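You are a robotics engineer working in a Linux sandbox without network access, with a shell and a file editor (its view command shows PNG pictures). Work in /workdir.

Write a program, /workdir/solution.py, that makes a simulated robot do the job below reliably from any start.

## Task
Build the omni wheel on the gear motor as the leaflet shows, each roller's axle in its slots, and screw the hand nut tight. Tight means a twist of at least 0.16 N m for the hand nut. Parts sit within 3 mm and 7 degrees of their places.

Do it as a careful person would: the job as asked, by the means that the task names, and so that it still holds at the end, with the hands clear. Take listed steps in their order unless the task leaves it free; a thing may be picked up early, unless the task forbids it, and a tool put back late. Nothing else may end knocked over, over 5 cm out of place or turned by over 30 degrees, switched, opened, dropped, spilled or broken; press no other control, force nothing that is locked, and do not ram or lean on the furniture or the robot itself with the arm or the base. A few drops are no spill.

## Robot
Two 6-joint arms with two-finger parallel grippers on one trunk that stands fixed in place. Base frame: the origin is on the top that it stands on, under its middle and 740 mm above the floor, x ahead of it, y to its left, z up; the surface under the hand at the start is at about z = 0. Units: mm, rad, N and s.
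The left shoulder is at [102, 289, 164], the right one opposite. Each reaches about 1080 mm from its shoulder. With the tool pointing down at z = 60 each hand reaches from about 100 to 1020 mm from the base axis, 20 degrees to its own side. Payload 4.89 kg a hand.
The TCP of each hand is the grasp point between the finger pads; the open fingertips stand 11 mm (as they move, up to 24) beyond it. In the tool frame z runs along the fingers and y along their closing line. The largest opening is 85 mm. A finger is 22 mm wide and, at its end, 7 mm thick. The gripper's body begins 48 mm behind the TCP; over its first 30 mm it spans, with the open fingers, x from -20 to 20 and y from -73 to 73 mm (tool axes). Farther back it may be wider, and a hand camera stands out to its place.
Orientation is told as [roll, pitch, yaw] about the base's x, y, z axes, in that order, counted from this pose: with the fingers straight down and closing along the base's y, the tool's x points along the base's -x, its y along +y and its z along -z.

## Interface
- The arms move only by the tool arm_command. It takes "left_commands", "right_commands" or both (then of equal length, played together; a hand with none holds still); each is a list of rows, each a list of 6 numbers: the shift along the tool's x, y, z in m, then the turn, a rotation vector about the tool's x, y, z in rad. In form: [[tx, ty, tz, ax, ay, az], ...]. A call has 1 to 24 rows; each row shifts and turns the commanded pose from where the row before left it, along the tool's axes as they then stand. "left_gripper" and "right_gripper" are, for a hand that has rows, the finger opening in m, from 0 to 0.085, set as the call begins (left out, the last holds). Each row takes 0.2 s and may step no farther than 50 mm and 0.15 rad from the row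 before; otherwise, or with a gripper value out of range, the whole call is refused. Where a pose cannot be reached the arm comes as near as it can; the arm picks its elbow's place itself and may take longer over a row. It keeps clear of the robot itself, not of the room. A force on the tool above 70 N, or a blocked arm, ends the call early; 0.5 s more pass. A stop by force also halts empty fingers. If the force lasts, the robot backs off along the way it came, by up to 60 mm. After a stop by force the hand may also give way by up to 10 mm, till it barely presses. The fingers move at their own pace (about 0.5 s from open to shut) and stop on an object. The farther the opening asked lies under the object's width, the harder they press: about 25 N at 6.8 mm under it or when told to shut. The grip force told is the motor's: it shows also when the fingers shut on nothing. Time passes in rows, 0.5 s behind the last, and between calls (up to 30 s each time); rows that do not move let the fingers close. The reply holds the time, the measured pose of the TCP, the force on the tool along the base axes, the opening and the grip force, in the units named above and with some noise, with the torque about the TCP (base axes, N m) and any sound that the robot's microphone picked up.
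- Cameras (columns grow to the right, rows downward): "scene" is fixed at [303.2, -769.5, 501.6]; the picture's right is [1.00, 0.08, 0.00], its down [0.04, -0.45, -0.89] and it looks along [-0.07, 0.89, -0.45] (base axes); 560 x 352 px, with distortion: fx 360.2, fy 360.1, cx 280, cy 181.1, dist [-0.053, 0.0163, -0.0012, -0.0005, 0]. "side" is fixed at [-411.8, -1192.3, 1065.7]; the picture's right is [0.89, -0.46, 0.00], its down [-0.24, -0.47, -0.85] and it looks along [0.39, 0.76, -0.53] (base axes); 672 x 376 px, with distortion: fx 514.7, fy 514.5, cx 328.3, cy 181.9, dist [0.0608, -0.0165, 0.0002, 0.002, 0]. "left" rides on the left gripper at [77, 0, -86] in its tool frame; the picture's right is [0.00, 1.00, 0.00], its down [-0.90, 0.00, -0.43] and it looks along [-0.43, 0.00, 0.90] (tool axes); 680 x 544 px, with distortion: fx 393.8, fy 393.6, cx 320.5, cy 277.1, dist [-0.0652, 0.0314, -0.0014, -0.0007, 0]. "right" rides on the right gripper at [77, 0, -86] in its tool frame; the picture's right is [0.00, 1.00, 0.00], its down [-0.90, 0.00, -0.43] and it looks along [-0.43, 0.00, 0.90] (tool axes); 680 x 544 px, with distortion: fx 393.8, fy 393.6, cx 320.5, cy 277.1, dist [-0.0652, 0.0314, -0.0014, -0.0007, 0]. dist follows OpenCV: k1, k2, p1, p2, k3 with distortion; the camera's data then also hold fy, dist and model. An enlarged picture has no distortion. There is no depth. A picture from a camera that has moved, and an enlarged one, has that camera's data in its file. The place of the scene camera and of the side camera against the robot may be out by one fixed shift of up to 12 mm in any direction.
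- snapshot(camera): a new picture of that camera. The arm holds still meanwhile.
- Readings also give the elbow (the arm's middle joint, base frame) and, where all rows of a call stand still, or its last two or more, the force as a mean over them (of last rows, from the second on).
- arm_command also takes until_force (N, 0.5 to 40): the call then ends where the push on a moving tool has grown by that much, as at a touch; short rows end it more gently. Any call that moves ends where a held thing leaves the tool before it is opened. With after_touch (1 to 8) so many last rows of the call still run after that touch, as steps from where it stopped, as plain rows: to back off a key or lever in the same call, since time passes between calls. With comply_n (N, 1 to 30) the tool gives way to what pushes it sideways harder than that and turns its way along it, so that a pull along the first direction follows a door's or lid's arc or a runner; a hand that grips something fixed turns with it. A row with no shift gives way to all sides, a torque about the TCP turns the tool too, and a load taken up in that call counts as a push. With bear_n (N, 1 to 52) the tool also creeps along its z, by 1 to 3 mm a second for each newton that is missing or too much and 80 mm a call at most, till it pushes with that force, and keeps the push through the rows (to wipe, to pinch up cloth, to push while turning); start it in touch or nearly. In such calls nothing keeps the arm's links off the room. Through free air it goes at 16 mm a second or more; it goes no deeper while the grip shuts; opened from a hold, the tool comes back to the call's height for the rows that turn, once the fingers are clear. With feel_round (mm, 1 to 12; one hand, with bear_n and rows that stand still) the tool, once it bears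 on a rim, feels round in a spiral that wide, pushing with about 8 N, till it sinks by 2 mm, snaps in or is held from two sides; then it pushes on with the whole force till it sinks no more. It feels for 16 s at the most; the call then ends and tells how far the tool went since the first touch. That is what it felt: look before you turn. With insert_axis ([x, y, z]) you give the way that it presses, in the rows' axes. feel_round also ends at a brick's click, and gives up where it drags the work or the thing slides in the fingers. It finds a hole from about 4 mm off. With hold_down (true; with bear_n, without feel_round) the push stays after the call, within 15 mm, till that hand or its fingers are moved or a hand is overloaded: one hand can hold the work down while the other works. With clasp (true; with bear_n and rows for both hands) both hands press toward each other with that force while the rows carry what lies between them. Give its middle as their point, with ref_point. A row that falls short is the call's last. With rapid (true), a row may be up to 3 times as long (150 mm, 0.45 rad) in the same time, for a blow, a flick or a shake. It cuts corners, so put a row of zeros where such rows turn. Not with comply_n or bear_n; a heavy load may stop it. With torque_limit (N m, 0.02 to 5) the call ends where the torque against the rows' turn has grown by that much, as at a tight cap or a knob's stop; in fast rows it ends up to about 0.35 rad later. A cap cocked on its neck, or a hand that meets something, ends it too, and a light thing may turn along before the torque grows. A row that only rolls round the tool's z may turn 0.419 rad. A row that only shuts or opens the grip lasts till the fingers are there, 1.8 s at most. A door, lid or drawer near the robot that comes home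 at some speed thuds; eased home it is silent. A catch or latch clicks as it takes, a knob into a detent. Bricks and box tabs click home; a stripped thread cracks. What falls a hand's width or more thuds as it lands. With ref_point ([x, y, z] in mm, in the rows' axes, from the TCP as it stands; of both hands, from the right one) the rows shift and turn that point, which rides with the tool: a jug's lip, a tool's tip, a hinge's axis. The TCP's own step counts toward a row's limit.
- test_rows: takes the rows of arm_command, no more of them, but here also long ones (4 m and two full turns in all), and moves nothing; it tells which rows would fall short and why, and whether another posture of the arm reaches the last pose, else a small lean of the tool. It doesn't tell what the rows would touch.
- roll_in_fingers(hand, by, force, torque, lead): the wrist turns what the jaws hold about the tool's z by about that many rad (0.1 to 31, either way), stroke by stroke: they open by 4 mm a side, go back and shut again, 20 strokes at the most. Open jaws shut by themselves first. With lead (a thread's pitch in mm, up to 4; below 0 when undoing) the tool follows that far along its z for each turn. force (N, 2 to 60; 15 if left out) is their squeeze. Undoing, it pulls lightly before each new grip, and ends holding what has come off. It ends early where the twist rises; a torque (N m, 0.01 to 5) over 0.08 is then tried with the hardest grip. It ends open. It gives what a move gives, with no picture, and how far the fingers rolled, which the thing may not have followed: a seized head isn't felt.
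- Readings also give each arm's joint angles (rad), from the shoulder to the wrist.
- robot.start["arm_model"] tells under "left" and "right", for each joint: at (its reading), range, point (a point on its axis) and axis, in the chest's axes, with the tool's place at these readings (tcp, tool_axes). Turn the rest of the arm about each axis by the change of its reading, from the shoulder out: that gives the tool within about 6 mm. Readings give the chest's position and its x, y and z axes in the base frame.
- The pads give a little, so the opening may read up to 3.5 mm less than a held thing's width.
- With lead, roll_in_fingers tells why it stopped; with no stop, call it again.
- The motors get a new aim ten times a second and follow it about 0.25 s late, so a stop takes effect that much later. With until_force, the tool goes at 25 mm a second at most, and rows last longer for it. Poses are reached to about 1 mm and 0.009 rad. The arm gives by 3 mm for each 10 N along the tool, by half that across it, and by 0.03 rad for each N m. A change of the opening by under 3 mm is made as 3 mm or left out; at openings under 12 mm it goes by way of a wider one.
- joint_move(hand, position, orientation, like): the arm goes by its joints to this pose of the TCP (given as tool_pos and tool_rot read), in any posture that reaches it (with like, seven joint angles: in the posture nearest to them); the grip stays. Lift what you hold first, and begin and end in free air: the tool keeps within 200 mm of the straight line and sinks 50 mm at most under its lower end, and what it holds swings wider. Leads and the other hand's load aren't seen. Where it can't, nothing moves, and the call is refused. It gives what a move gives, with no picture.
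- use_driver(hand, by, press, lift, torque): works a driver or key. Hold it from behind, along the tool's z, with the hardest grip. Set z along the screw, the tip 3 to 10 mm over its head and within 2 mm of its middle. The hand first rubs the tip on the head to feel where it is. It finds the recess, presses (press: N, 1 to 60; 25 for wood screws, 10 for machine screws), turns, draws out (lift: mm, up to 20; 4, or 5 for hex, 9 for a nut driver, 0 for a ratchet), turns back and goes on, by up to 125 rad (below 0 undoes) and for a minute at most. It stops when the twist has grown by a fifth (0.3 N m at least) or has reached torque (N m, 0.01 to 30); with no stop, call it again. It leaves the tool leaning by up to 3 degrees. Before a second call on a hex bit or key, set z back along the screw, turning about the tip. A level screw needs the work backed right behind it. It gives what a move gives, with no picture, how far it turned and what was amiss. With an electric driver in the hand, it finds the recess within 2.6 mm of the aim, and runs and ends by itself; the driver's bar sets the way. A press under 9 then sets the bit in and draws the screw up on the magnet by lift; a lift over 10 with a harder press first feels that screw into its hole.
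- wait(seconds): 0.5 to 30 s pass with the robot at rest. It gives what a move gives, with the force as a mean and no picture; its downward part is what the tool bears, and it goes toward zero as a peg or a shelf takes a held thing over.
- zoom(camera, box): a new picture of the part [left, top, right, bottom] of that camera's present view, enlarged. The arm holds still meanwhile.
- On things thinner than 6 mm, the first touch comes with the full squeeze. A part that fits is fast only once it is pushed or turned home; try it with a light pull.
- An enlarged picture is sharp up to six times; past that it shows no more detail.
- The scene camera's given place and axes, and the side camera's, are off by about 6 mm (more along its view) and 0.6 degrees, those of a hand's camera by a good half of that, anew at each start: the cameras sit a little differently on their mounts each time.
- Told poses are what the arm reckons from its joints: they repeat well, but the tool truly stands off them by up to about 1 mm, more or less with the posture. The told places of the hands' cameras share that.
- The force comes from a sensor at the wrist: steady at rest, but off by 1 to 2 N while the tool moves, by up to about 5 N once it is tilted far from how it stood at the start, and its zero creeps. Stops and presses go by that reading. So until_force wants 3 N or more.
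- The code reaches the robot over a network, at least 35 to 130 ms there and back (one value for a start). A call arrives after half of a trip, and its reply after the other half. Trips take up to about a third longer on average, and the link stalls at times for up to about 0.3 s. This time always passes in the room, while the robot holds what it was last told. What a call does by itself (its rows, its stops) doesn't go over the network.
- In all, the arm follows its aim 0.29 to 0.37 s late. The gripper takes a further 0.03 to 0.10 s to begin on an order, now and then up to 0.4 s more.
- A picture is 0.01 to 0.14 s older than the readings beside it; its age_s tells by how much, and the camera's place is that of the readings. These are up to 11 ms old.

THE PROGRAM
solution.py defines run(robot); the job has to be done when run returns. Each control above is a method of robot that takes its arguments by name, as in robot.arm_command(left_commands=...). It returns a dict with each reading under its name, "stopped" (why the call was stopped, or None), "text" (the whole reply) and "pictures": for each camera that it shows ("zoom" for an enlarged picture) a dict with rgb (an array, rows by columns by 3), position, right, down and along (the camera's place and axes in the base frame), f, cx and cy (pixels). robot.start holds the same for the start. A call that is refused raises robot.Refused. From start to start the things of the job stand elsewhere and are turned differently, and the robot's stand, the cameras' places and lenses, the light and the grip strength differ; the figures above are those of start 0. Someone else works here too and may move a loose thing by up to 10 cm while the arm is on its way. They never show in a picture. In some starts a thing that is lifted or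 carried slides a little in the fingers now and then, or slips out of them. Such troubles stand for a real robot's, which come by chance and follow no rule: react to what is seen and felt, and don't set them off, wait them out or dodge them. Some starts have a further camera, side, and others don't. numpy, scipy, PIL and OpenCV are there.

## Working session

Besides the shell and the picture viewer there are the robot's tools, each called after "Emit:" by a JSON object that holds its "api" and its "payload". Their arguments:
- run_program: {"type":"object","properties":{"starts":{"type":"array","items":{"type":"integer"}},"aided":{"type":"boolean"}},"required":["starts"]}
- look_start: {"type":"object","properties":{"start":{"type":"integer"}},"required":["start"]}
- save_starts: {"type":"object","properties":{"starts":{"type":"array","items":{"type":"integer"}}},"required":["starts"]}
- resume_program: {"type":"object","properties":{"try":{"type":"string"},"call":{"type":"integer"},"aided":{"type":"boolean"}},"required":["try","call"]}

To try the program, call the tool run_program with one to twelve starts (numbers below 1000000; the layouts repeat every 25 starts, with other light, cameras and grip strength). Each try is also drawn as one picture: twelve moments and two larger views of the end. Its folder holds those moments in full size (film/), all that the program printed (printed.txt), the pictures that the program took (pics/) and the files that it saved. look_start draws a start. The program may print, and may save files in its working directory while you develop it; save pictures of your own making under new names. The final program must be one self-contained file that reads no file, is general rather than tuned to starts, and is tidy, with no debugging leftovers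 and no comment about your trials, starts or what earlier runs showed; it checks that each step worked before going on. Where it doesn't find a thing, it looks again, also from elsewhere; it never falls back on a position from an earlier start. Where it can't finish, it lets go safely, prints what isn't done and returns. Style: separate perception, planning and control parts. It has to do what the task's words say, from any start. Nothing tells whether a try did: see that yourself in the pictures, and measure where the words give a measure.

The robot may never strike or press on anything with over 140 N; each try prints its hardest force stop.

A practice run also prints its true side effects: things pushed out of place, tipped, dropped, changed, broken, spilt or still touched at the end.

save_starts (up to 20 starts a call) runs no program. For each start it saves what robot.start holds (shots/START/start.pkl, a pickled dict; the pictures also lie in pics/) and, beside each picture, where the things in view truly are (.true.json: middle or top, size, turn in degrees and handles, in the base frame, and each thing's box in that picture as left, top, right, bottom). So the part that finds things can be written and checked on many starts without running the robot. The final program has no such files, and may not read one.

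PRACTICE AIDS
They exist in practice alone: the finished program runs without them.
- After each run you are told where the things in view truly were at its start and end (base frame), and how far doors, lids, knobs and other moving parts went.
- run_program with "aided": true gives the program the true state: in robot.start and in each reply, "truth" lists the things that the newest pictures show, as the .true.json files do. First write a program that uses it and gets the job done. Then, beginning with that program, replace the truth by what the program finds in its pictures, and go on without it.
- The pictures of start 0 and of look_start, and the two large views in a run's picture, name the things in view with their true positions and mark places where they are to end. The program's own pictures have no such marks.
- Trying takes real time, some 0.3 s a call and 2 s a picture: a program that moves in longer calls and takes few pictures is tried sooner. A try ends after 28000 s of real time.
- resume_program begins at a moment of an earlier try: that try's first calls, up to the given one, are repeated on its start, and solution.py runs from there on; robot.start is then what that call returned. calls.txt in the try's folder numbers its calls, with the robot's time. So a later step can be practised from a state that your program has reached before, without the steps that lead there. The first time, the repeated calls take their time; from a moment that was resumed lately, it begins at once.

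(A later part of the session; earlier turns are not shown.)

```bash
cd /workdir && ls && ls src dev runs old && wc -l src/*.py && cat src/a_head.py src/b_models.py src/b_z_dev.py
```

```text
dev
old
pics
runs
shots
solution.py
src
start0
v
dev:
ba.py
base.py
build.py
dims.json
dims2.json
drop.hook
drop_plates.hook
exp.py
lib.py
mont.py
overview.py
report.py
shapes_dev.py
sub.py
t_cal.py
t_fall.py
t_find.py
t_holder.py
util.py
x_reach.py
x_stuck.py
x_torque.py

old:
src_v1
src_v2

runs:
003_start0
004_start0
005_start0
006_start0
006_start1
006_start10
006_start11
006_start2
006_start3
006_start4
006_start5
006_start6
006_start7
006_start8
006_start9
007_start0
008_start0
009_start1
010_start1
011_start0
011_start1
011_start10
011_start5
012_start10
013_start5
014_start5
015_start5
016_start0
016_start4
016_start5
017_start5
018_start1
018_start11
018_start13
018_start14
018_start16
018_start18
018_start2
018_start3
018_start6
018_start7
018_start8
018_start9
019_start18
020_start18
021_start10
021_start12
021_start15
021_start17
021_start18
021_start19
021_start20
021_start21
021_start22
021_start23
021_start24
021_start9
022_start12
022_start19
022_start20
022_start21
022_start23
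022_start24

src:
a_head.py
b_models.py
b_z_dev.py
c1_fit.py
c2_find.py
d_plan.py
e_control.py
f_job.py
  193 src/a_head.py
  220 src/b_models.py
   70 src/b_z_dev.py
  154 src/c1_fit.py
  246 src/c2_find.py
  225 src/d_plan.py
  210 src/e_control.py
  461 src/f_job.py
 1779 total
"""Build the omni wheel on the gear motor and tighten its hand nut.

Lengths are in mm, angles in rad, forces in N. Poses are 4 x 4 matrices in the base frame.
The file has five parts: geometry, models of the parts, perception, planning and control;
the job at its end ties them together.
"""
import itertools
from dataclasses import dataclass
from functools import cached_property, lru_cache

import cv2
import numpy as np
from scipy.spatial import ConvexHull, KDTree, QhullError
from scipy.spatial.transform import Rotation

# ======================================================================================
# Geometry
# ======================================================================================

FIFTH = 2 * np.pi / 5
X, Y, Z = np.eye(3)


def shift(x=0.0, y=0.0, z=0.0):
    pose = np.eye(4)
    pose[:3, 3] = x, y, z
    return pose


def turn(rotvec):
    pose = np.eye(4)
    pose[:3, :3] = cv2.Rodrigues(np.asarray(rotvec, float))[0]
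    return pose


def nudge(step):
    """The pose made of a shift (first three numbers) and a rotation vector (last three)."""
    return shift(*step[:3]) @ turn(step[3:6])


def inverse(pose):
    result = np.eye(4)
    result[:3, :3] = pose[:3, :3].T
    result[:3, 3] = -pose[:3, :3].T @ pose[:3, 3]
    return result


def apply(pose, points):
    return np.asarray(points, float) @ pose[:3, :3].T + pose[:3, 3]


def place_of(pose):
    return pose[:3, 3].copy()


def rotvec_of(pose):
    return Rotation.from_matrix(pose[:3, :3]).as_rotvec()


def yaw_of(pose):
    return float(np.arctan2(pose[1, 0], pose[0, 0]))


def tilt_of(pose):
    return float(np.arccos(np.clip(pose[2, 2], -1, 1)))


def wrap(angle, period=2 * np.pi):
    return (angle + period / 2) % period - period / 2


def unit(vectors):
    return vectors / np.maximum(np.linalg.norm(vectors, axis=-1, keepdims=True), 1e-9)


def level(place, yaw=0.0):
    """An upright pose at a place."""
    return shift(*place) @ turn(yaw * Z)


def gap_between(first, second):
    return float(np.linalg.norm(first[:3, 3] - second[:3, 3]))


def alike(first, second, distance, angle):
    step = inverse(first) @ second
    return np.linalg.norm(place_of(step)) < distance and np.linalg.norm(rotvec_of(step)) < angle


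def ring(radius, z, count=48, phase=0.0):
    angles = phase + 2 * np.pi * np.arange(count) / count
    return np.column_stack([radius * np.cos(angles), radius * np.sin(angles), np.full(count, float(z))])


def at_height(outline, z):
    outline = np.asarray(outline, float)[:, :2]
    return np.column_stack([outline, np.full(len(outline), float(z))])


def prism(outline, low, high):
    return np.vstack([at_height(outline, low), at_height(outline, high)])


def box(xs, ys, zs):
    return np.array(list(itertools.product(xs, ys, zs)), float)


def closed(points):
    return np.vstack([points, points[:1]])


def fivefold(pieces):
    return [apply(turn(k * FIFTH * Z), piece) for k in range(5) for piece in pieces]


def mirrored(points):
    return np.asarray(points, float) * [1, -1, 1]


def sample_line(line, spacing):
    """Evenly spaced points on a polyline, and its direction at each."""
    steps = np.diff(line, axis=0)
    ends = np.concatenate([[0], np.cumsum(np.linalg.norm(steps, axis=1))])
    count = max(1, round(ends[-1] / spacing))
    along = (np.arange(count) + 0.5) * ends[-1] / count
    index = np.minimum(np.searchsorted(ends, along, side="right") - 1, len(steps) - 1)
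    directions = unit(steps[index])
    return line[index] + directions * (along - ends[index])[:, None], directions


def planes_of(points):
    """The faces of the convex hull of points, as rows (nx, ny, nz, d) that are negative inside."""
    return np.unique(np.round(ConvexHull(points).equations, 5), axis=0)


class Shape:
    """A rigid thing: its sharp edges, its smooth convex bodies and the convex solids it fills."""

    def __init__(self, edges=(), smooth=(), solids=(), spacing=1.6):
        sampled = [sample_line(np.asarray(line, float), spacing) for line in edges]
        self.points = np.vstack([np.empty((0, 3))] + [s[0] for s in sampled])
        self.directions = np.vstack([np.empty((0, 3))] + [s[1] for s in sampled])
        self.smooth = list(smooth)
        self.corners = [np.asarray(solid, float) for solid in solids]
        self.solids = [planes_of(solid) for solid in self.corners]
        self.spacing = spacing
        everything = np.vstack([self.points] + self.smooth + self.corners)
        self.extent = box(*zip(everything.min(axis=0), everything.max(axis=0)))

    def outline_from(self, eye):
        """Points and directions of all edges and of the smooth bodies' contours as seen from eye."""
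        points, directions = [self.points], [self.directions]
        for body in self.smooth:
            rays = body - eye
            ahead = unit(rays.mean(axis=0))
            across = np.linalg.svd(ahead[None])[2][1:]
            flat = (rays @ across.T) / (rays @ ahead)[:, None]
            contour = body[ConvexHull(flat).vertices]
            more_points, more_directions = sample_line(closed(contour), self.spacing)
            points.append(more_points)
            directions.append(more_directions)
        return np.vstack(points), np.vstack(directions)

    def hides(self, eye, points, skin=0.3):
        """Which of the lines of sight from eye to points pass through the shape."""
        rays = points - eye
        hidden = np.zeros(len(points), bool)
        for planes in self.solids:
            outside = planes[:, :3] @ eye + planes[:, 3] + skin
            rate = rays @ planes[:, :3].T
            crossing = -outside / np.where(np.abs(rate) < 1e-9, 1e-9, rate)
            enters = np.where(rate < 0, crossing, 0).max(axis=1)
            leaves = np.where(rate >= 0, crossing, 1).min(axis=1)
            hidden |= enters < np.minimum(leaves, 1)
        return hidden

    def distance(self, points):
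        """A lower bound on how far the nearest of points is from the shape; negative inside."""
        return min((points @ planes[:, :3].T + planes[:, 3]).max(axis=1).min() for planes in self.solids)

    @cached_property
    def skin(self):
        """Points about 3 mm apart all over the surface of the solids."""
        points = []
        for corners in self.corners:
            for a, b, c in corners[ConvexHull(corners).simplices]:
                n = int(np.linalg.norm([b - a, c - a, c - b], axis=1).max() / 3) + 1
                i, j = np.triu_indices(n + 1)
                points.append(a + np.outer(i, b - a) / n + np.outer(n - j, c - a) / n)
        points = np.vstack(points)
        return points[np.unique(np.round(points / 2), axis=0, return_index=True)[1]]


# ======================================================================================
# Models of the parts and of the hand
# ======================================================================================

HUB_RADIUS, BORE_RADIUS, SPOKE_WIDTH = 24.0, 14.4, 13.0
SLOT_RADIUS, SLOT_DEPTH, AXLE_DEPTH = 60.2, 7.2, 4.5
ROLLER_RADIUS, PIN_RADIUS, CRADLE_HEIGHT = 14.1, 2.2, 20.0
FLANGE_TOP, SHAFT_TOP, STUD_TOP = 46.0, 97.0, 111.0
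NUT_WIDTH, THREAD_PITCH, NUT_PLAY = 36.5, 1.25, 4.5


@dataclass(eq=False)
class Kind:
    """What is known of a sort of thing beforehand."""

    name: str
    shape: Shape
    colour: str = ""
    outline: list = ()          # lines that show from above, all at the height `top`
    patches: np.ndarray = ()    # points within the outline that have the thing's colour
    top: float = 0.0
    period: float = FIFTH       # the turn about z after which it looks the same
    rest: float = 0.0           # the height of its origin where it usually lies
    spoke: float = 0.0          # a plate's upper spokes point this way from a corner of its bore
    handles: list = ()          # poses at which the fingers can take it, closing along y
    depth: float = 0.0          # how far the fingertips reach down past a handle
    width: float = SPOKE_WIDTH  # how wide it is between the fingers

    @cached_property
    def radius(self):
        return float(np.linalg.norm(np.vstack(self.shape.corners)[:, :2], axis=1).max())


@dataclass(eq=False)
class Thing:
    kind: Kind
    pose: np.ndarray

    @property
    def place(self):
        return place_of(self.pose)


@dataclass(eq=False)
class Load:
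    """A thing between the fingers: its kind, and the tool's pose in its frame."""

    kind: Kind
    hold: np.ndarray

    def thing_at(self, tool):
        return Thing(self.kind, tool @ inverse(self.hold))


def clearance(shape, pose, things):
    """How near the shape at pose comes to any of the things; 10 mm stands for more."""
    corners = apply(pose, np.vstack(shape.corners))
    gap = 10.0
    for thing in things:
        other = thing.kind.shape
        local = apply(inverse(thing.pose), corners)
        if np.any(local.min(axis=0) > other.extent[-1] + gap) or np.any(local.max(axis=0) < other.extent[0] - gap):
            continue
        points = apply(inverse(pose) @ thing.pose, other.skin)
        points = points[np.all((points > shape.extent[0] - gap) & (points < shape.extent[-1] + gap), axis=1)]
        if len(points):
            gap = min(gap, shape.distance(points), other.distance(local))
    return gap


def without(things, *left_out):
    return [thing for thing in things if thing not in left_out]


def beside_gap(radius, side):
    """A point of a spoke's head, given along and across the middle line of the gap beside it."""
    return apply(turn(FIFTH / 2 * Z), [radius, -side, 0])[:2]


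def spoke_model(low, high, slotted):
    """Edges, solids and the top outline of a spoke along x."""
    root, neck, throat, shoulder = (23.0, 6.9), (54.15, 6.1), (56.15, 8.1), (56.15, 11.55)
    tip, rim, crown = beside_gap(66.6, 23.7), (72.8, 13.2), (73.2, 0.0)
    runs = [[root, neck], [throat, shoulder], [tip, rim], [rim, crown]]
    edges = [at_height(run, z) for run in runs for z in (low, high)] + [at_height([shoulder, tip], low)]

    def solid(half, top):
        return np.vstack([prism(half, low, top), mirrored(prism(half, low, top))])

    solids = [solid([root, (56.15, 6.1)], high)]
    if slotted:
        def slot(offset, side):
            return beside_gap(SLOT_RADIUS + offset, side)
        mouth = [slot(-4.87, 23.7), slot(-4.87, 32), slot(4.87, 32), slot(4.87, 23.7)]
        edges += [at_height(mouth[k:k + 2], high) for k in range(3)]
        edges += [at_height([slot(wall, 23.7), slot(wall, 32)], high - 1.35) for wall in (-3.47, 3.47)]
        edges += [at_height([slot(-3.47, 23.7), slot(3.47, 23.7)], high - SLOT_DEPTH)]
        solids += [solid([shoulder, tip, rim, crown], high - SLOT_DEPTH),
                   solid([(56.15, 6.1), slot(-4.87, 32), (73.2, 5)], high)]
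    else:
        edges += [at_height([shoulder, tip], high)]
        solids += [solid([shoulder, tip, rim, crown], high)]
    outline = at_height([root, neck, throat, shoulder, tip, rim, crown], high)
    return edges + [mirrored(edge) for edge in edges], solids, [outline, mirrored(outline)]


def plate_kind(colour, tiers, handle, depth):
    """A spoke plate from its tiers of spokes (turn, low, high, slotted). x points to a corner of the bore."""
    edges, solids = [], []
    for angle, low, high, slotted in tiers:
        more_edges, more_solids, outline = ([apply(turn(angle * Z), piece) for piece in pieces]
                                            for pieces in spoke_model(low, high, slotted))
        edges += more_edges
        solids += more_solids
    spoke, _, top, _ = tiers[-1]
    upper = [ring(HUB_RADIUS, top, 60, spoke)[3:10], ring(BORE_RADIUS, top, 5)[:2]]
    edges += upper + [ring(HUB_RADIUS, 0.5, 60, tiers[0][0])[3:10], ring(BORE_RADIUS, 0.5, 5)[:2]]
    solids += [prism(np.vstack([ring(BORE_RADIUS, 0, 5)[:2], ring(HUB_RADIUS, 0, 20)[:5]]), 0, top)]
    patches = np.vstack([ring(radius, top, 5, spoke) for radius in (20, 32, 44, 56, 66)])
    return Kind(f"{colour} plate", Shape(fivefold(edges), (), fivefold(solids)), colour,
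                fivefold(outline + upper), patches, top, spoke=spoke,
                handles=[turn(spoke * Z) @ shift(*handle)], depth=depth)


def roller_kind():
    """A barrel on an axle along x."""
    def barrel(around, stations):
        profile = [(x, ROLLER_RADIUS - 3.45 * (x / 22.2) ** 2) for x in np.linspace(-20, 20, stations)]
        profile += [(end * (20 + 2.2 * np.sin(a)), 9.05 + 2.2 * np.cos(a)) for a in (0.5, 1, 1.57) for end in (-1, 1)]
        return np.vstack([ring(radius, x, around) for x, radius in profile])[:, [2, 0, 1]]

    def axle(around):
        return prism(ring(PIN_RADIUS, 0, around), -30.15, 30.15)[:, [2, 0, 1]]

    flat = barrel(4, 7)[:, :2]
    outline = closed(at_height(flat[ConvexHull(flat).vertices], 0))
    shape = Shape((), [barrel(48, 13), axle(24)], [barrel(12, 5), axle(8)], spacing=1.0)
    return Kind("roller", shape, "orange", [outline], box((-16, -8, 0, 8, 16), (-7, 0, 7), [0]),
                period=np.pi, rest=CRADLE_HEIGHT, handles=[np.eye(4)], depth=8.0, width=2 * ROLLER_RADIUS)


def nut_kind():
    """A knob with five lobes, one along x, and a brass insert."""
    angles = np.linspace(0, 2 * np.pi, 101)
    lobes = (18.15 + 1.78 * np.cos(5 * angles))[:, None] * np.column_stack([np.cos(angles), np.sin(angles)])
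    upper = [at_height(lobes, 18.4), closed(ring(4.6, 18.6, 24)), closed(ring(5.87, 18.6, 24))]
    solids = fivefold([prism(np.vstack([lobes[95:100], lobes[:6], [(0, 0)]]), 6.1, 18.4)])
    solids += [prism(ring(16.4, 0, 15), 6.1, 18.4), prism(ring(9, 0, 10), 0, 6.1)]
    shape = Shape(upper + [at_height(lobes, 6.1)], (), solids, spacing=1.0)
    handles = [shift(1.5, 0, 12) @ turn(side * np.pi / 2 * Z) for side in (-1, 1)]
    return Kind("hand nut", shape, "black", upper[::2], ring(12, 18.4, 10), 18.4,
                handles=handles, depth=5.0, width=NUT_WIDTH)


def shaft_kind():
    """The motor's five-sided shaft, with a corner along x, and the threaded stud on it."""
    foot, head, crown = (closed(ring(r, z, 5)) for r, z in ((13.65, FLANGE_TOP), (13.65, 94), (11.25, SHAFT_TOP)))
    edges = [run[k:k + 2] for run in (foot, head, crown) for k in range(5)]
    edges += [np.array([foot[k], head[k]]) for k in range(5)]
    edges += [closed(ring(22.5, FLANGE_TOP)), closed(ring(3.0, STUD_TOP, 24))]
    solids = [prism(ring(22.5, 0, 16), 0, FLANGE_TOP), np.vstack([foot, head, crown]),
              np.vstack([prism(ring(4, 0, 12), SHAFT_TOP, STUD_TOP - 1), ring(3, STUD_TOP, 12)])]
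    return Kind("shaft", Shape(edges, (), solids, spacing=1.0))


def motor_kind():
    """The gear motor's housing on its base plate."""
    corners = closed(at_height([(43.5, 53.7), (-43.5, 53.7), (-43.5, -53.7), (43.5, -53.7)], 7.6))
    edges = [corners[k:k + 2] for k in range(4)]
    edges += [closed(ring(4.3, 10.3, 16) + screw) for screw in box((-35.1, 35.1), (-45.1, 45.1), [0])]
    solids = [box((-43.5, 43.5), (-53.7, 53.7), (0, 7.6)), box((-30, 30), (-30, 30), (0, 28)),
              prism(ring(25.5, 0, 16), 0, 36)]
    patches = np.vstack([box((-20, 0, 20), (-47, 47), [7.6]), box((-38, 38), (-25, 0, 25), [7.6])])
    return Kind("gear motor", Shape(edges, (), solids), "white", edges[:4], patches, 7.6, np.pi)


def holder_kind():
    """A tray along y whose two rails carry the rollers' axles."""
    rails = [box((side * 24, side * 36), (-125, 125), (0, 22)) for side in (-1, 1)]
    outline = [closed(rail[[1, 3, 7, 5]]) for rail in rails]
    edges = [line[k:k + 2] for line in outline for k in range(4)]
    shape = Shape(edges, (), rails + [box((-36, 36), (-125, 125), (0, 4))], spacing=3.0)
    patches = box((-30, 30), (-120, -90, -66, -38, -14, 14, 38, 66, 90, 120), [22])
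    return Kind("roller holder", shape, "black", outline, patches, 22, np.pi)


BLUE = plate_kind("blue", [(0, 0.5, 14, True)], (38.5, 0, 7), 4.5)
WHITE = plate_kind("white", [(0, 0.4, 9.1, False), (FIFTH / 2, 15.3, 29, True)], (38.5, 0, 22), 8.5)
GREEN = plate_kind("green", [(FIFTH / 2, 0.5, 9.8, False)], (35.8, 0, 5), 2.5)
ROLLER, NUT, SHAFT, MOTOR, HOLDER = roller_kind(), nut_kind(), shaft_kind(), motor_kind(), holder_kind()
PLATES = (BLUE, WHITE, GREEN)
KIT = {BLUE: 1, WHITE: 1, GREEN: 1, NUT: 1, ROLLER: 10, HOLDER: 2}


def finger_reach(width):
    """How far the fingertips stand beyond the TCP at an opening."""
    return np.sqrt(57.5 ** 2 - (width / 2 - 5.7) ** 2) - 33


@lru_cache(maxsize=None)
def hand_shape(width, fingers_only=False):
    """The gripper and its camera in the tool's frame, at an opening in whole mm."""
    def link(half_width, joints, radius):
        discs = np.vstack([ring(radius, 0, 8, np.pi / 8)[:, :2] + joint for joint in joints])
        return prism(discs, -half_width, half_width)[:, [2, 0, 1]]

    pad, tip = width / 2, finger_reach(width)
    swing = 0.8 * (1 - width / 85) - 0.117
    knuckle, heel = (pad + 7.5, tip - 44.5), (pad + 25.5, tip - 51)
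    crank = (30.6 + 31.7 * np.cos(swing), -83.5 + 31.7 * np.sin(swing))
    profile = [(pad, tip), (pad + 7.5, tip), (pad + 14, tip - 19), (pad + 15, tip - 38), (pad, tip - 38)]
    finger = [prism(profile, -11, 11)[:, [2, 0, 1]],
              link(13.5, [(pad + 8.5, tip - 36), knuckle, heel], 7),
              link(13.5, [heel, crank, (30.6, -83.5)], 7),
              link(19.5, [knuckle, (13.2, -77.5)], 7)]
    body = [box((-20, 20), (-38, 38), (-78, -58)), prism(ring(45, 0, 12), -190, -75),
            box((30, 100), (-24, 24), (-120, -88))]
    return Shape((), (), finger + [mirrored(solid) for solid in finger] + ([] if fingers_only else body))


import builtins, pickle, base64, time
RESUME = None
_log = []
def print(*a):
    line = ' '.join(map(str, a))
    if __name__ == 'lib':
        return builtins.print(line)
    if line.startswith(('Not done', 'Done', 'Looking again', 'While')):
        line = '[call %d] ' % DEV.calls + line
        builtins.print(line)
    with open('log.txt', 'a') as f: f.write(line + '\n')
class _Dev:
    verbose = False
    n = 0
    calls = 0
    def found(self, thing, score, support, share):
        if self.verbose: print('   cand', thing.kind.name, fmt(thing.pose), 'score %.2f sup %.2f col %.2f' % (score, support, share))
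    def notes(self, reply):
        t = ' / '.join(l for l in reply['text'].split('\n') if l.strip() and not l.startswith(('left_', 'right_', 'chest', 'time_s')) and 'joints allow a turn' not in l)
        return t.replace("the force on the tool changed by as much as was asked; the commanded pose now lies on the row's line, as far along as the tool got", 'TOUCH')[:400]
    def draw(self, picture, things, name):
        im = np.clip(picture.rgb, 0, 255).astype(np.uint8)[:, :, ::-1].copy()
        for t in things:
            m = EdgeMatch(picture, t.kind.shape, inverse(picture.pose) @ t.pose, 1, [o for o in things if o is not t])
            for u, v in m.origins: cv2.circle(im, (int(u * 16), int(v * 16)), 10, (0, 255, 255), -1, cv2.LINE_AA, 4)
        cv2.imwrite(name if name.endswith('.png') else 'dbg_%03d_%s.jpg' % (self.calls, name), im)
        return im
    def wrap(self, robot):
        dev = self
        class Wrapped:
            def __getattr__(self, name):
                value = getattr(robot, name)
                if name in ('start', 'Refused'): return value
                def counted(**k):
                    dev.calls += 1
                    return dev.hook(robot, name, value, k)
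                return counted
        if RESUME:
            for side in ('left', 'right'): robot.start['pictures'][side] = robot.snapshot(camera=side)['pictures'][side]
            self.calls += 2
        return Wrapped()
    def hook(self, robot, name, function, k):
        return function(**k)
    def checkpoint(self, job):
        c = job.cell
        pack = lambda ts: [(t.kind.name, t.pose) for t in ts]
        state = dict(calls=self.calls, wheel=pack(c.wheel), loose=pack(c.loose), arm=c.arm.side,
                     arms={a.side: (a.correction, a.offset, a.aim) for a in (c.left, c.right)})
        print('== step', len(c.built), 'call', self.calls, 't', c.arm.reply['time_s'])
        self.states = getattr(self, 'states', {}); self.states[self.calls] = state
        pickle.dump(self.states, open('states.pkl', 'wb'))
    def restore(self, job, robot):
        self.job = job
        if not RESUME: return
        state = pickle.loads(base64.b64decode(RESUME)); c = job.cell
        kinds = {k.name: k for k in (*KIT, MOTOR, SHAFT)}
        unpack = lambda ts: [Thing(kinds[n], p) for n, p in ts]
        c.motor, c.shaft, *c.built = unpack(state['wheel']); c.loose = unpack(state['loose']); c.arm = getattr(c, state['arm'])
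        for a in (c.left, c.right):
            a.correction, offset, aim = state['arms'][a.side]; a.take_offset(offset); a.aim = aim
        self.calls += state['calls']
        real = job.take_stock
        def once(): job.take_stock = real
        job.take_stock = once
def fmt(pose):
    return '(%.1f %.1f %.1f | %.1f %.1f %.1f)' % (*pose[:3, 3], *np.degrees(Rotation.from_matrix(pose[:3, :3]).as_euler('xyz')))
def tfmt(pose):
    return fmt(pose @ np.diag([-1., 1, -1, 1]))
DEV = _Dev()
```

```bash
cd /workdir && cat src/c1_fit.py src/c2_find.py
```

```text
# ======================================================================================
# Perception
# ======================================================================================


class Picture:
    """A camera picture with its lens, the told pose of its camera and what hides things in it."""

    def __init__(self, data, correction=None, offset=(0, 0, 0)):
        axes = np.column_stack([data["right"], data["down"], data["along"]])
        self.told = shift(*np.add(data["position"], offset))
        self.told[:3, :3] = Rotation.from_matrix(axes).as_matrix()
        self.pose = self.told if correction is None else self.told @ correction
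        self.focal = np.array([data["f"], data.get("fy", data["f"])])
        self.centre = np.array([data["cx"], data["cy"]])
        self.distortion = np.asarray(data.get("dist", np.zeros(5)), float)
        self.rgb = cv2.GaussianBlur(data["rgb"].astype(np.float32), (0, 0), 0.7)
        self.size = np.array(self.rgb.shape[1::-1])
        self.screens = []

    def pixels(self, points):
        """Where points, given in the camera's frame, lie in the picture."""
        depth = np.maximum(points[..., 2], 1.0)
        x, y = np.clip(points[..., 0] / depth, -2, 2), np.clip(points[..., 1] / depth, -2, 2)
        k1, k2, p1, p2, _ = self.distortion
        r2 = x * x + y * y
        gain = 1 + r2 * (k1 + k2 * r2)
        bent = np.stack([x * gain + 2 * p1 * x * y + p2 * (r2 + 2 * x * x),
                         y * gain + 2 * p2 * x * y + p1 * (r2 + 2 * y * y)], axis=-1)
        return bent * self.focal + self.centre

    def project(self, points):
        return self.pixels(apply(inverse(self.pose), points))

    def holds(self, pixels, margin=2.0):
        return np.all((pixels > margin) & (pixels < self.size - 1 - margin), axis=-1)

    def colours(self, pixels):
        pixels = pixels.astype(np.float32)
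        return cv2.remap(self.rgb, pixels[..., 0], pixels[..., 1], cv2.INTER_CUBIC, borderMode=cv2.BORDER_REPLICATE)

    def hidden(self, points, others=()):
        """Which points, given in the camera's frame, lie behind the hand or behind other things."""
        hidden = np.zeros(len(points), bool)
        screens = [(shape, pose, -0.6) for shape, pose in self.screens]
        for shape, pose, skin in screens + [(other.kind.shape, other.pose, 0.0) for other in others]:
            back = inverse(pose) @ self.pose
            hidden |= shape.hides(place_of(back), apply(back, points), skin)
        return hidden


class EdgeMatch:
    """The visible edge points of a shape in a picture, each with the picture's edges near it."""

    CHOICES = 4

    def __init__(self, picture, shape, seen_as, reach, others=()):
        eye = place_of(inverse(seen_as))
        points, directions = shape.outline_from(eye)
        local = apply(seen_as, points)
        pixels = picture.pixels(local)
        tangents = picture.pixels(apply(seen_as, points + 0.1 * directions)) - pixels
        scale = picture.focal[0] / np.maximum(local[:, 2], 1.0)
        keep = picture.holds(pixels, 3) & (local[:, 2] > 20) & (np.linalg.norm(tangents, axis=1) > 0.03 * scale)
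        keep[keep] = ~shape.hides(eye, points[keep])
        keep[keep] = ~picture.hidden(local[keep], others)
        self.picture, self.points, self.origins, self.scale = picture, points[keep], pixels[keep], scale[keep]
        tangents = unit(tangents[keep])
        self.normals = tangents[:, ::-1] * [1, -1]
        self.offsets = self.strengths = np.zeros((0, self.CHOICES))
        if len(self.points):
            self.offsets, self.strengths = self._search(tangents, reach)

    def _search(self, tangents, reach):
        """The strongest colour steps across each edge point: their offsets in mm and their weights."""
        half = int(np.clip(reach * np.median(self.scale), 3, 40)) + 2
        across = np.arange(-half, half + 1.0)
        line = self.origins[:, None] + across[None, :, None] * self.normals[:, None]
        side = tangents[:, None] * np.clip(0.5 * self.scale, 1, 2.5)[:, None, None]
        profile = sum(self.picture.colours(line + k * side) for k in (-1, 0, 1)) / 3
        grey = profile.mean(axis=2, keepdims=True)
        profile = grey + (profile - grey) * (0.8 + 130 / (np.abs(grey) + 15))
        slope = np.linalg.norm(profile[:, 2:] - profile[:, :-2], axis=2) / (2 * np.sqrt(3))
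        before, here, after = slope[:, :-2], slope[:, 1:-1], slope[:, 2:]
        peaks = np.where((here >= before) & (here > after) & self.picture.holds(line[:, 2:-2]), here, 0)
        fine = 0.5 * (before - after) / np.minimum(before - 2 * here + after, -1e-6)
        offsets = (across[2:-2] + np.clip(fine, -0.5, 0.5)) / self.scale[:, None]
        strengths = np.clip((peaks - 1.2) / 6.0, 0, None)
        strengths = strengths / (1 + strengths)
        best = np.argsort(-strengths * np.exp(-0.5 * (offsets / reach) ** 2), axis=1)[:, :self.CHOICES]
        return np.take_along_axis(offsets, best, 1), np.take_along_axis(strengths, best, 1)

    def positions(self, seen_as):
        """How far, in mm, each edge point has gone across its edge with the shape at a new pose."""
        moved = self.picture.pixels(apply(seen_as, self.points)) - self.origins
        return np.einsum("ij,ij->i", moved, self.normals) / self.scale

    def pull(self, positions, width):
        """For each edge point: the way to its likeliest picture edge, and the trust in it."""
        misses = self.offsets - positions[:, None]
        widths = np.maximum(width, 0.45 / self.scale)[:, None]
        trust = self.strengths / (1 + (misses / widths) ** 2) ** 2
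        best = trust.argmax(axis=1)[:, None]
        return np.take_along_axis(misses, best, 1)[:, 0], np.take_along_axis(trust, best, 1)[:, 0]

    def support(self, seen_as):
        """The share of the edge points that lie on an edge of the picture."""
        misses = np.abs(self.offsets - self.positions(seen_as)[:, None])
        near = (misses < np.maximum(0.35, 0.8 / self.scale)[:, None]) & (self.strengths > 0.1)
        return float(near.any(axis=1).mean()) if len(near) >= 12 else 0.0


def adjust(sights, spread, reaches, guess=0.0):
    """Find the numbers that lay shapes on their edges in pictures.

    A sight is (picture, shape, function from the numbers to the shape's pose in the camera's frame,
    things that may hide it). spread is how far each number may be from zero; the search begins at guess.
    Returns the numbers and the support that each sight gives them.
    """
    spread = np.asarray(spread, float)
    free = np.flatnonzero(spread > 0)
    values = np.zeros(len(spread)) + guess
    for reach in reaches:
        matches = [(EdgeMatch(picture, shape, seen(values), reach, others), seen)
                   for picture, shape, seen, others in sights]
        slope = np.vstack([
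            np.column_stack([match.positions(seen(values + step)) for step in 0.01 * np.diag(spread)[free]])
            - match.positions(seen(values))[:, None] for match, seen in matches]) / 0.01
        share = np.concatenate([np.full(len(match.points), 60 / (60 + len(match.points))) for match, _ in matches])
        for width in np.geomspace(reach / 2, max(reach / 6, 0.15), 6):
            pulls = [match.pull(match.positions(seen(values)), width) for match, seen in matches]
            misses, trust = (np.concatenate(column) for column in zip(*pulls))
            weighted = slope.T * trust * share / max(width / 2, 0.25) ** 2
            pull = weighted @ misses - values[free] / spread[free]
            values[free] += np.linalg.solve(weighted @ slope + np.eye(len(free)), pull) * spread[free]
    return values, [match.support(seen(values)) for match, seen in matches]


def fit(pictures, thing, spread, others=(), reaches=(4, 2, 1), about=None):
    """The thing, moved onto its edges in the pictures, and their mean support.

    spread is how far it may shift along and turn round the axes of the pose `about` (by default its own).
    """
    about = thing.pose if about is None else about
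    own = inverse(about) @ thing.pose

    def sight(picture):
        start = inverse(picture.pose) @ about
        return picture, thing.kind.shape, lambda values: start @ nudge(values) @ own, others

    values, support = adjust([sight(picture) for picture in pictures], spread, reaches)
    return Thing(thing.kind, about @ nudge(values) @ own), float(np.mean(support))


def has_colour(rgb, colour):
    """Which of the colours rgb pass for the named one under any usual light."""
    red, green, blue = np.moveaxis(rgb + 4.0, -1, 0)
    if colour == "orange":
        return (green < 0.6 * red) & (blue < 0.4 * red) & (red > 45)
    if colour == "blue":
        return (blue > 1.25 * red) & (blue > 1.1 * green)
    if colour == "green":
        return (green > 1.2 * red) & (green > 1.1 * blue)
    brightest, darkest = np.max(rgb, axis=-1), np.min(rgb, axis=-1)
    if colour == "white":
        return (darkest > 70) & (darkest > 0.58 * brightest)
    return (brightest < 110) & (brightest - darkest < 28)


def colour_share(picture, thing, others=()):
    """The share of the thing's visible patches that have its colour in the picture."""
    local = apply(inverse(picture.pose) @ thing.pose, thing.kind.patches)
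    pixels = picture.pixels(local)
    visible = picture.holds(pixels) & ~picture.hidden(local, others)
    right = has_colour(picture.colours(pixels[None])[0], thing.kind.colour)
    return float(right[visible].mean()) if visible.any() else 0.0


@lru_cache(maxsize=None)
def templates(kind):
    """The cell size for searching a kind, and for each yaw its edge directions and patches on that grid."""
    sampled = [sample_line(line, 0.5) for line in kind.outline]
    points, directions = (np.vstack(column) for column in zip(*sampled))
    radius = np.linalg.norm(points[:, :2], axis=1).max()
    cell = np.sqrt(radius) / 2.8
    half = int(radius / cell) + 2

    def raster(places, values):
        grid = np.zeros((2 * half + 1, 2 * half + 1), np.float32)
        columns, rows = np.round(places[:, :2] / cell).astype(int).T + half
        np.add.at(grid, (rows, columns), values / len(places))
        return grid

    found = []
    for yaw in np.linspace(0, kind.period, int(kind.period * radius / (2 * cell)), endpoint=False):
        pose = turn(yaw * Z)
        doubled = 2 * (np.arctan2(directions[:, 1], directions[:, 0]) + yaw + np.pi / 2)
        found.append((yaw, raster(apply(pose, points), np.cos(doubled)), raster(apply(pose, points), np.sin(doubled)),
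                      raster(apply(pose, kind.patches), np.ones(len(kind.patches)))))
    return cell, found


def likely_poses(picture, kind, area, frame, count):
    """Poses on a frame's xy plane, within area (x0, y0, x1, y1), that look most like the kind, with their scores."""
    cell, found = templates(kind)
    xs, ys = (np.arange(area[k] - kind.radius, area[k + 2] + kind.radius, cell) for k in (0, 1))
    grid = np.stack([*np.meshgrid(xs, ys), np.full((len(ys), len(xs)), kind.top)], axis=-1)
    pixels = picture.project(apply(frame, grid)).astype(np.float32)
    smoothing = 0.3 * cell * picture.focal[0] / max((inverse(frame) @ picture.pose)[2, 3] - kind.top, 50)
    view = cv2.remap(cv2.GaussianBlur(picture.rgb, (0, 0), max(smoothing, 0.3)), pixels[..., 0], pixels[..., 1],
                     cv2.INTER_LINEAR, borderMode=cv2.BORDER_REPLICATE)
    inside = picture.holds(pixels)
    coloured = has_colour(view, kind.colour) & inside
    if not coloured.any():
        return []
    left, top, columns, rows = cv2.boundingRect(cv2.dilate(coloured.astype(np.uint8), np.ones((9, 9))))
    grid, view, inside, coloured = (a[top:top + rows, left:left + columns] for a in (grid, view, inside, coloured))
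    along_x, along_y = cv2.Sobel(view, -1, 1, 0) / 8, cv2.Sobel(view, -1, 0, 1) / 8
    scale = inside / ((along_x ** 2 + along_y ** 2).sum(axis=2) + 100)
    fields = [(along_x ** 2 - along_y ** 2).sum(axis=2) * scale, (2 * along_x * along_y).sum(axis=2) * scale, coloured]
    fields = [cv2.GaussianBlur(field.astype(np.float32), (0, 0), 0.6) for field in fields]
    best, best_yaw = np.zeros(inside.shape, np.float32), np.zeros(inside.shape)
    for yaw, *kernels in found:
        cosine, sine, colour = (cv2.filter2D(field, -1, kernel, borderType=cv2.BORDER_CONSTANT)
                                for field, kernel in zip(fields, kernels))
        score = (cosine + sine) * colour
        best_yaw[score > best] = yaw
        best = np.maximum(best, score)
    best *= inside & np.all((grid[..., :2] >= area[:2]) & (grid[..., :2] <= area[2:]), axis=-1)
    poses = []
    while len(poses) < count and best.max() > 0.15:
        row, column = np.unravel_index(best.argmax(), best.shape)
        poses.append((frame @ level((*grid[row, column, :2], 0), best_yaw[row, column]), float(best.max())))
        cv2.circle(best, (int(column), int(row)), int(max(20, kind.radius / 2) / cell), 0, -1)
    return poses


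def righted(thing):
    """The thing with a roller's z axis turned upward round its axle, which changes nothing else."""
    roll = np.arctan2(thing.pose[2, 1], thing.pose[2, 2]) if thing.kind is ROLLER else 0.0
    return Thing(thing.kind, thing.pose @ turn(-roll * X))


def settle(picture, thing, others, lift):
    """Fit a thing that lies about where it is given: level, or aslant where that suits its edges much better."""
    flat, support = fit([picture], thing, (4, 4, lift, 0, 0, 0.1), others, (5, 3, 1.5, 1))
    if support > 0.85 or thing.kind in (MOTOR, HOLDER):
        return flat, support
    aslant, better = fit([picture], flat, (3, 3, 5, 0.12, 0.12, 0.05), others, (5, 3, 1.5, 1))
    return (righted(aslant), better) if better > support + 0.1 else (flat, support)


def find(picture, kind, area, count=1, others=(), heights=None):
    """The things of a kind that the picture shows lying within area, each with a mark for how well."""
    found = []
    for height in [kind.rest] if heights is None else heights:
        for pose, score in likely_poses(picture, kind, area, shift(z=height), count + 2):
            if colour_share(picture, Thing(kind, pose), others) < 0.6:
                continue
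            thing, support = settle(picture, Thing(kind, pose), others, 3)
            DEV.found(thing, score, support, colour_share(picture, thing, others))  #DEV
            if (score > 0.55 or support > 0.68) and colour_share(picture, thing, others) > 0.8:
                found.append((thing, score + support))
    return found


def distinct(found, count):
    """The best marked of found things of one kind, each only once."""
    things = []
    for thing, _ in sorted(found, key=lambda entry: -entry[1]):
        if len(things) < count and all(gap_between(thing.pose, other.pose) > max(24, thing.kind.radius / 2)
                                       and clearance(thing.kind.shape, thing.pose, [other]) > -5 for other in things):
            things.append(thing)
    return things


def round_about(place, radius):
    return (*(place[:2] - radius), *(place[:2] + radius))


def locate(picture, thing, others):
    """A loose thing as a close picture shows it, at or near where it is expected, or None."""
    seen, support = settle(picture, thing, others, 1.5)
    print("   close look", fmt(thing.pose), fmt(seen.pose), "%.2f" % support)  #DEV
    if support < 0.75 or colour_share(picture, seen, others) < 0.8:
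        heights = thing.kind.rest + np.array([-5, 5, 15, 25]) + max(thing.place[2] - thing.kind.rest - 15, 0)
        found = find(picture, thing.kind, round_about(thing.place, 30), 1, others, heights)
        if not found:
            return None
        seen, support = settle(picture, distinct(found, 1)[0], others, 3)
        print("   searched", fmt(seen.pose), "%.2f" % support)  #DEV
    return seen if support > 0.6 else None


def slanted_frames(kind, place, spread):
    """Frames through all the ways in which a thing may lie, level or aslant, within spread of a place."""
    step = min(20 / kind.radius, 0.6)
    for tilt in np.arange(0, 0.9, step):
        offsets = np.arange(-spread * np.sin(tilt), STUD_TOP + spread * np.sin(tilt) / 2, 70 * step)
        for lean, offset in itertools.product(ring(tilt, 0, max(round(5 * np.sin(tilt) / step), 1)), offsets):
            yield shift(*place[:2]) @ turn(lean) @ shift(z=offset)


def fallen(pictures, kind, place, count, others, spread=120):
    """The things of a kind that pictures from several sides show near a place, however they have come to lie."""
    guesses = [(Thing(kind, pose), score, picture)
               for picture in pictures[:1] for frame in slanted_frames(kind, place, spread)
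               for pose, score in likely_poses(picture, kind, round_about(np.zeros(2), spread), frame, count + 1)
               if -10 < apply(pose, kind.shape.skin[::9])[:, 2].min() < STUD_TOP]
    found, tried = [], []
    for guess, score, picture in sorted(guesses, key=lambda entry: -entry[1]):
        if (len(tried) >= 8 + 4 * count or sum(gap_between(guess.pose, other.pose) < 30 for other in tried) > 3
                or colour_share(picture, guess, others) < 0.6):
            continue
        tried.append(guess)
        thing, _ = fit([picture], guess, (4, 4, 10, 0.15, 0.15, 0.1), others, (6, 4, 2.5))
        thing, support = fit(pictures, thing, (6, 6, 10, 0.15, 0.15, 0.1), others, (10, 7, 4, 2.5, 1.5, 1))
        print("   guess", fmt(guess.pose), "%.2f" % score, fmt(thing.pose), "%.2f" % support, [round(colour_share(p, thing, others), 2) for p in pictures])  #DEV
        if support > 0.6 and np.mean([colour_share(each, thing, others) for each in pictures]) > 0.7:
            found.append((righted(thing), support))
    return distinct(found, count)


def held(picture, load, tool):
    """The load as it truly sits between the fingers, where it may have slid or swung, or None."""
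    pads = tool @ shift(z=finger_reach(load.kind.width) - load.kind.depth)
    expected = inverse(pads) @ load.thing_at(tool).pose
    fits = []
    for swing, along, down in itertools.product((0, 0.15, -0.15, 0.3, -0.3), (0, 6, -6), (0, 5)):
        start = Thing(load.kind, pads @ nudge((along, 0, down, 0, swing, 0)) @ expected)
        fits.append(fit([picture], start, (3, 0.8, 2.5, 0.02, 0.08, 0.03), (), (5, 3, 1.5, 1), pads))
        if fits[-1][1] > 0.78:
            break
    thing, support = max(fits, key=lambda entry: entry[1])
    print("   held", fmt(inverse(pads) @ thing.pose @ inverse(expected)), "%.2f" % support, len(fits))  #DEV
    return Load(load.kind, inverse(thing.pose) @ tool) if support > 0.6 else None


def seated(picture, kind, seat, others):
    """The thing of a kind that the picture shows sitting properly at its seat, or None."""
    thing, support = fit([picture], Thing(kind, seat), (2, 2, 2.5, 0.04, 0.06, 0.06), others)
    miss = inverse(seat) @ righted(thing).pose
    print("   seated", kind.name, fmt(miss), "%.2f %.2f" % (support, colour_share(picture, thing, others)))  #DEV
    if kind is ROLLER:
        ends = box((-27, 27), [0], [0])
        home = np.all(np.abs(apply(miss, ends) - ends) < (3, 2.6, 3.3))
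    else:
        home = np.all(np.abs(place_of(miss)) < (3, 3, 2.8)) and tilt_of(miss) < 0.06
    return thing if home and support > 0.6 and colour_share(picture, thing, others) > 0.7 else None


def rough_shifts(pictures, mark):
    """How far the camera is shifted on its mount and a mark from its pose, by where each picture shows the mark."""
    rows, misses = [np.diag(1 / np.array([3, 3, 3, 6, 6, 0.3]))], [np.zeros(6)]
    for picture in pictures:
        for seen in distinct(find(picture, mark.kind, round_about(mark.place, 25), 1, (), [mark.place[2]]), 1):
            rows.append(np.hstack([-picture.pose[:3, :3], np.eye(3)]))
            misses.append(seen.place - mark.place)
    return np.split(np.linalg.lstsq(np.vstack(rows), np.concatenate(misses), rcond=None)[0], 2)


def camera_correction(pictures, things, others=()):
    """How the camera truly sits on its mount, from pictures of the same things taken from several sides.

    The unknowns are the camera's pose on its mount, the things' common shift, the arm's error at each picture and
    each thing's own shift and turn. Corrects the pictures, and returns the correction, the things at their refined
    poses and the mean support of their edges.
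    """
    def moved(index, values):
        own = values[-6 * len(things):].reshape(-1, 6)[index]
        return shift(*values[6:9]) @ things[index].pose @ nudge(own)

    def camera(view, values):
        return shift(*values[9 + 3 * view:12 + 3 * view]) @ pictures[view].told @ nudge(values)

    def sight(view, index):
        return (pictures[view], things[index].kind.shape,
                lambda values: inverse(camera(view, values)) @ moved(index, values),
                without([*things, *others], things[index]))

    for picture in pictures:
        picture.pose = picture.told
    spread = [3, 3, 3, 0.007, 0.007, 0.007, 6, 6, 0.3] + [0.4, 0.4, 0.4] * len(pictures)
    spread += [0.3, 0.3, 0.3, 0, 0, 0.08] * len(things)
    guess = np.zeros(len(spread))
    guess[:3], guess[6:9] = rough_shifts(pictures, things[0])
    sights = [sight(view, index) for view in range(len(pictures)) for index in range(len(things))]
    values, support = adjust(sights, spread, (8, 5, 3, 1.5, 1), guess)
    for view, picture in enumerate(pictures):
        picture.pose = camera(view, values)
    return nudge(values), [Thing(t.kind, moved(k, values)) for k, t in enumerate(things)], float(np.mean(support))


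def shaft_on(motor, pictures):
    """The motor's shaft, turned as the pictures show it."""
    fits = [fit(pictures, Thing(SHAFT, motor.pose @ turn(yaw * Z)), (0, 0, 0, 0, 0, 0.1), [motor], (2, 1))
            for yaw in np.arange(8) * FIFTH / 8]
    return max(fits, key=lambda entry: entry[1])[0]
```

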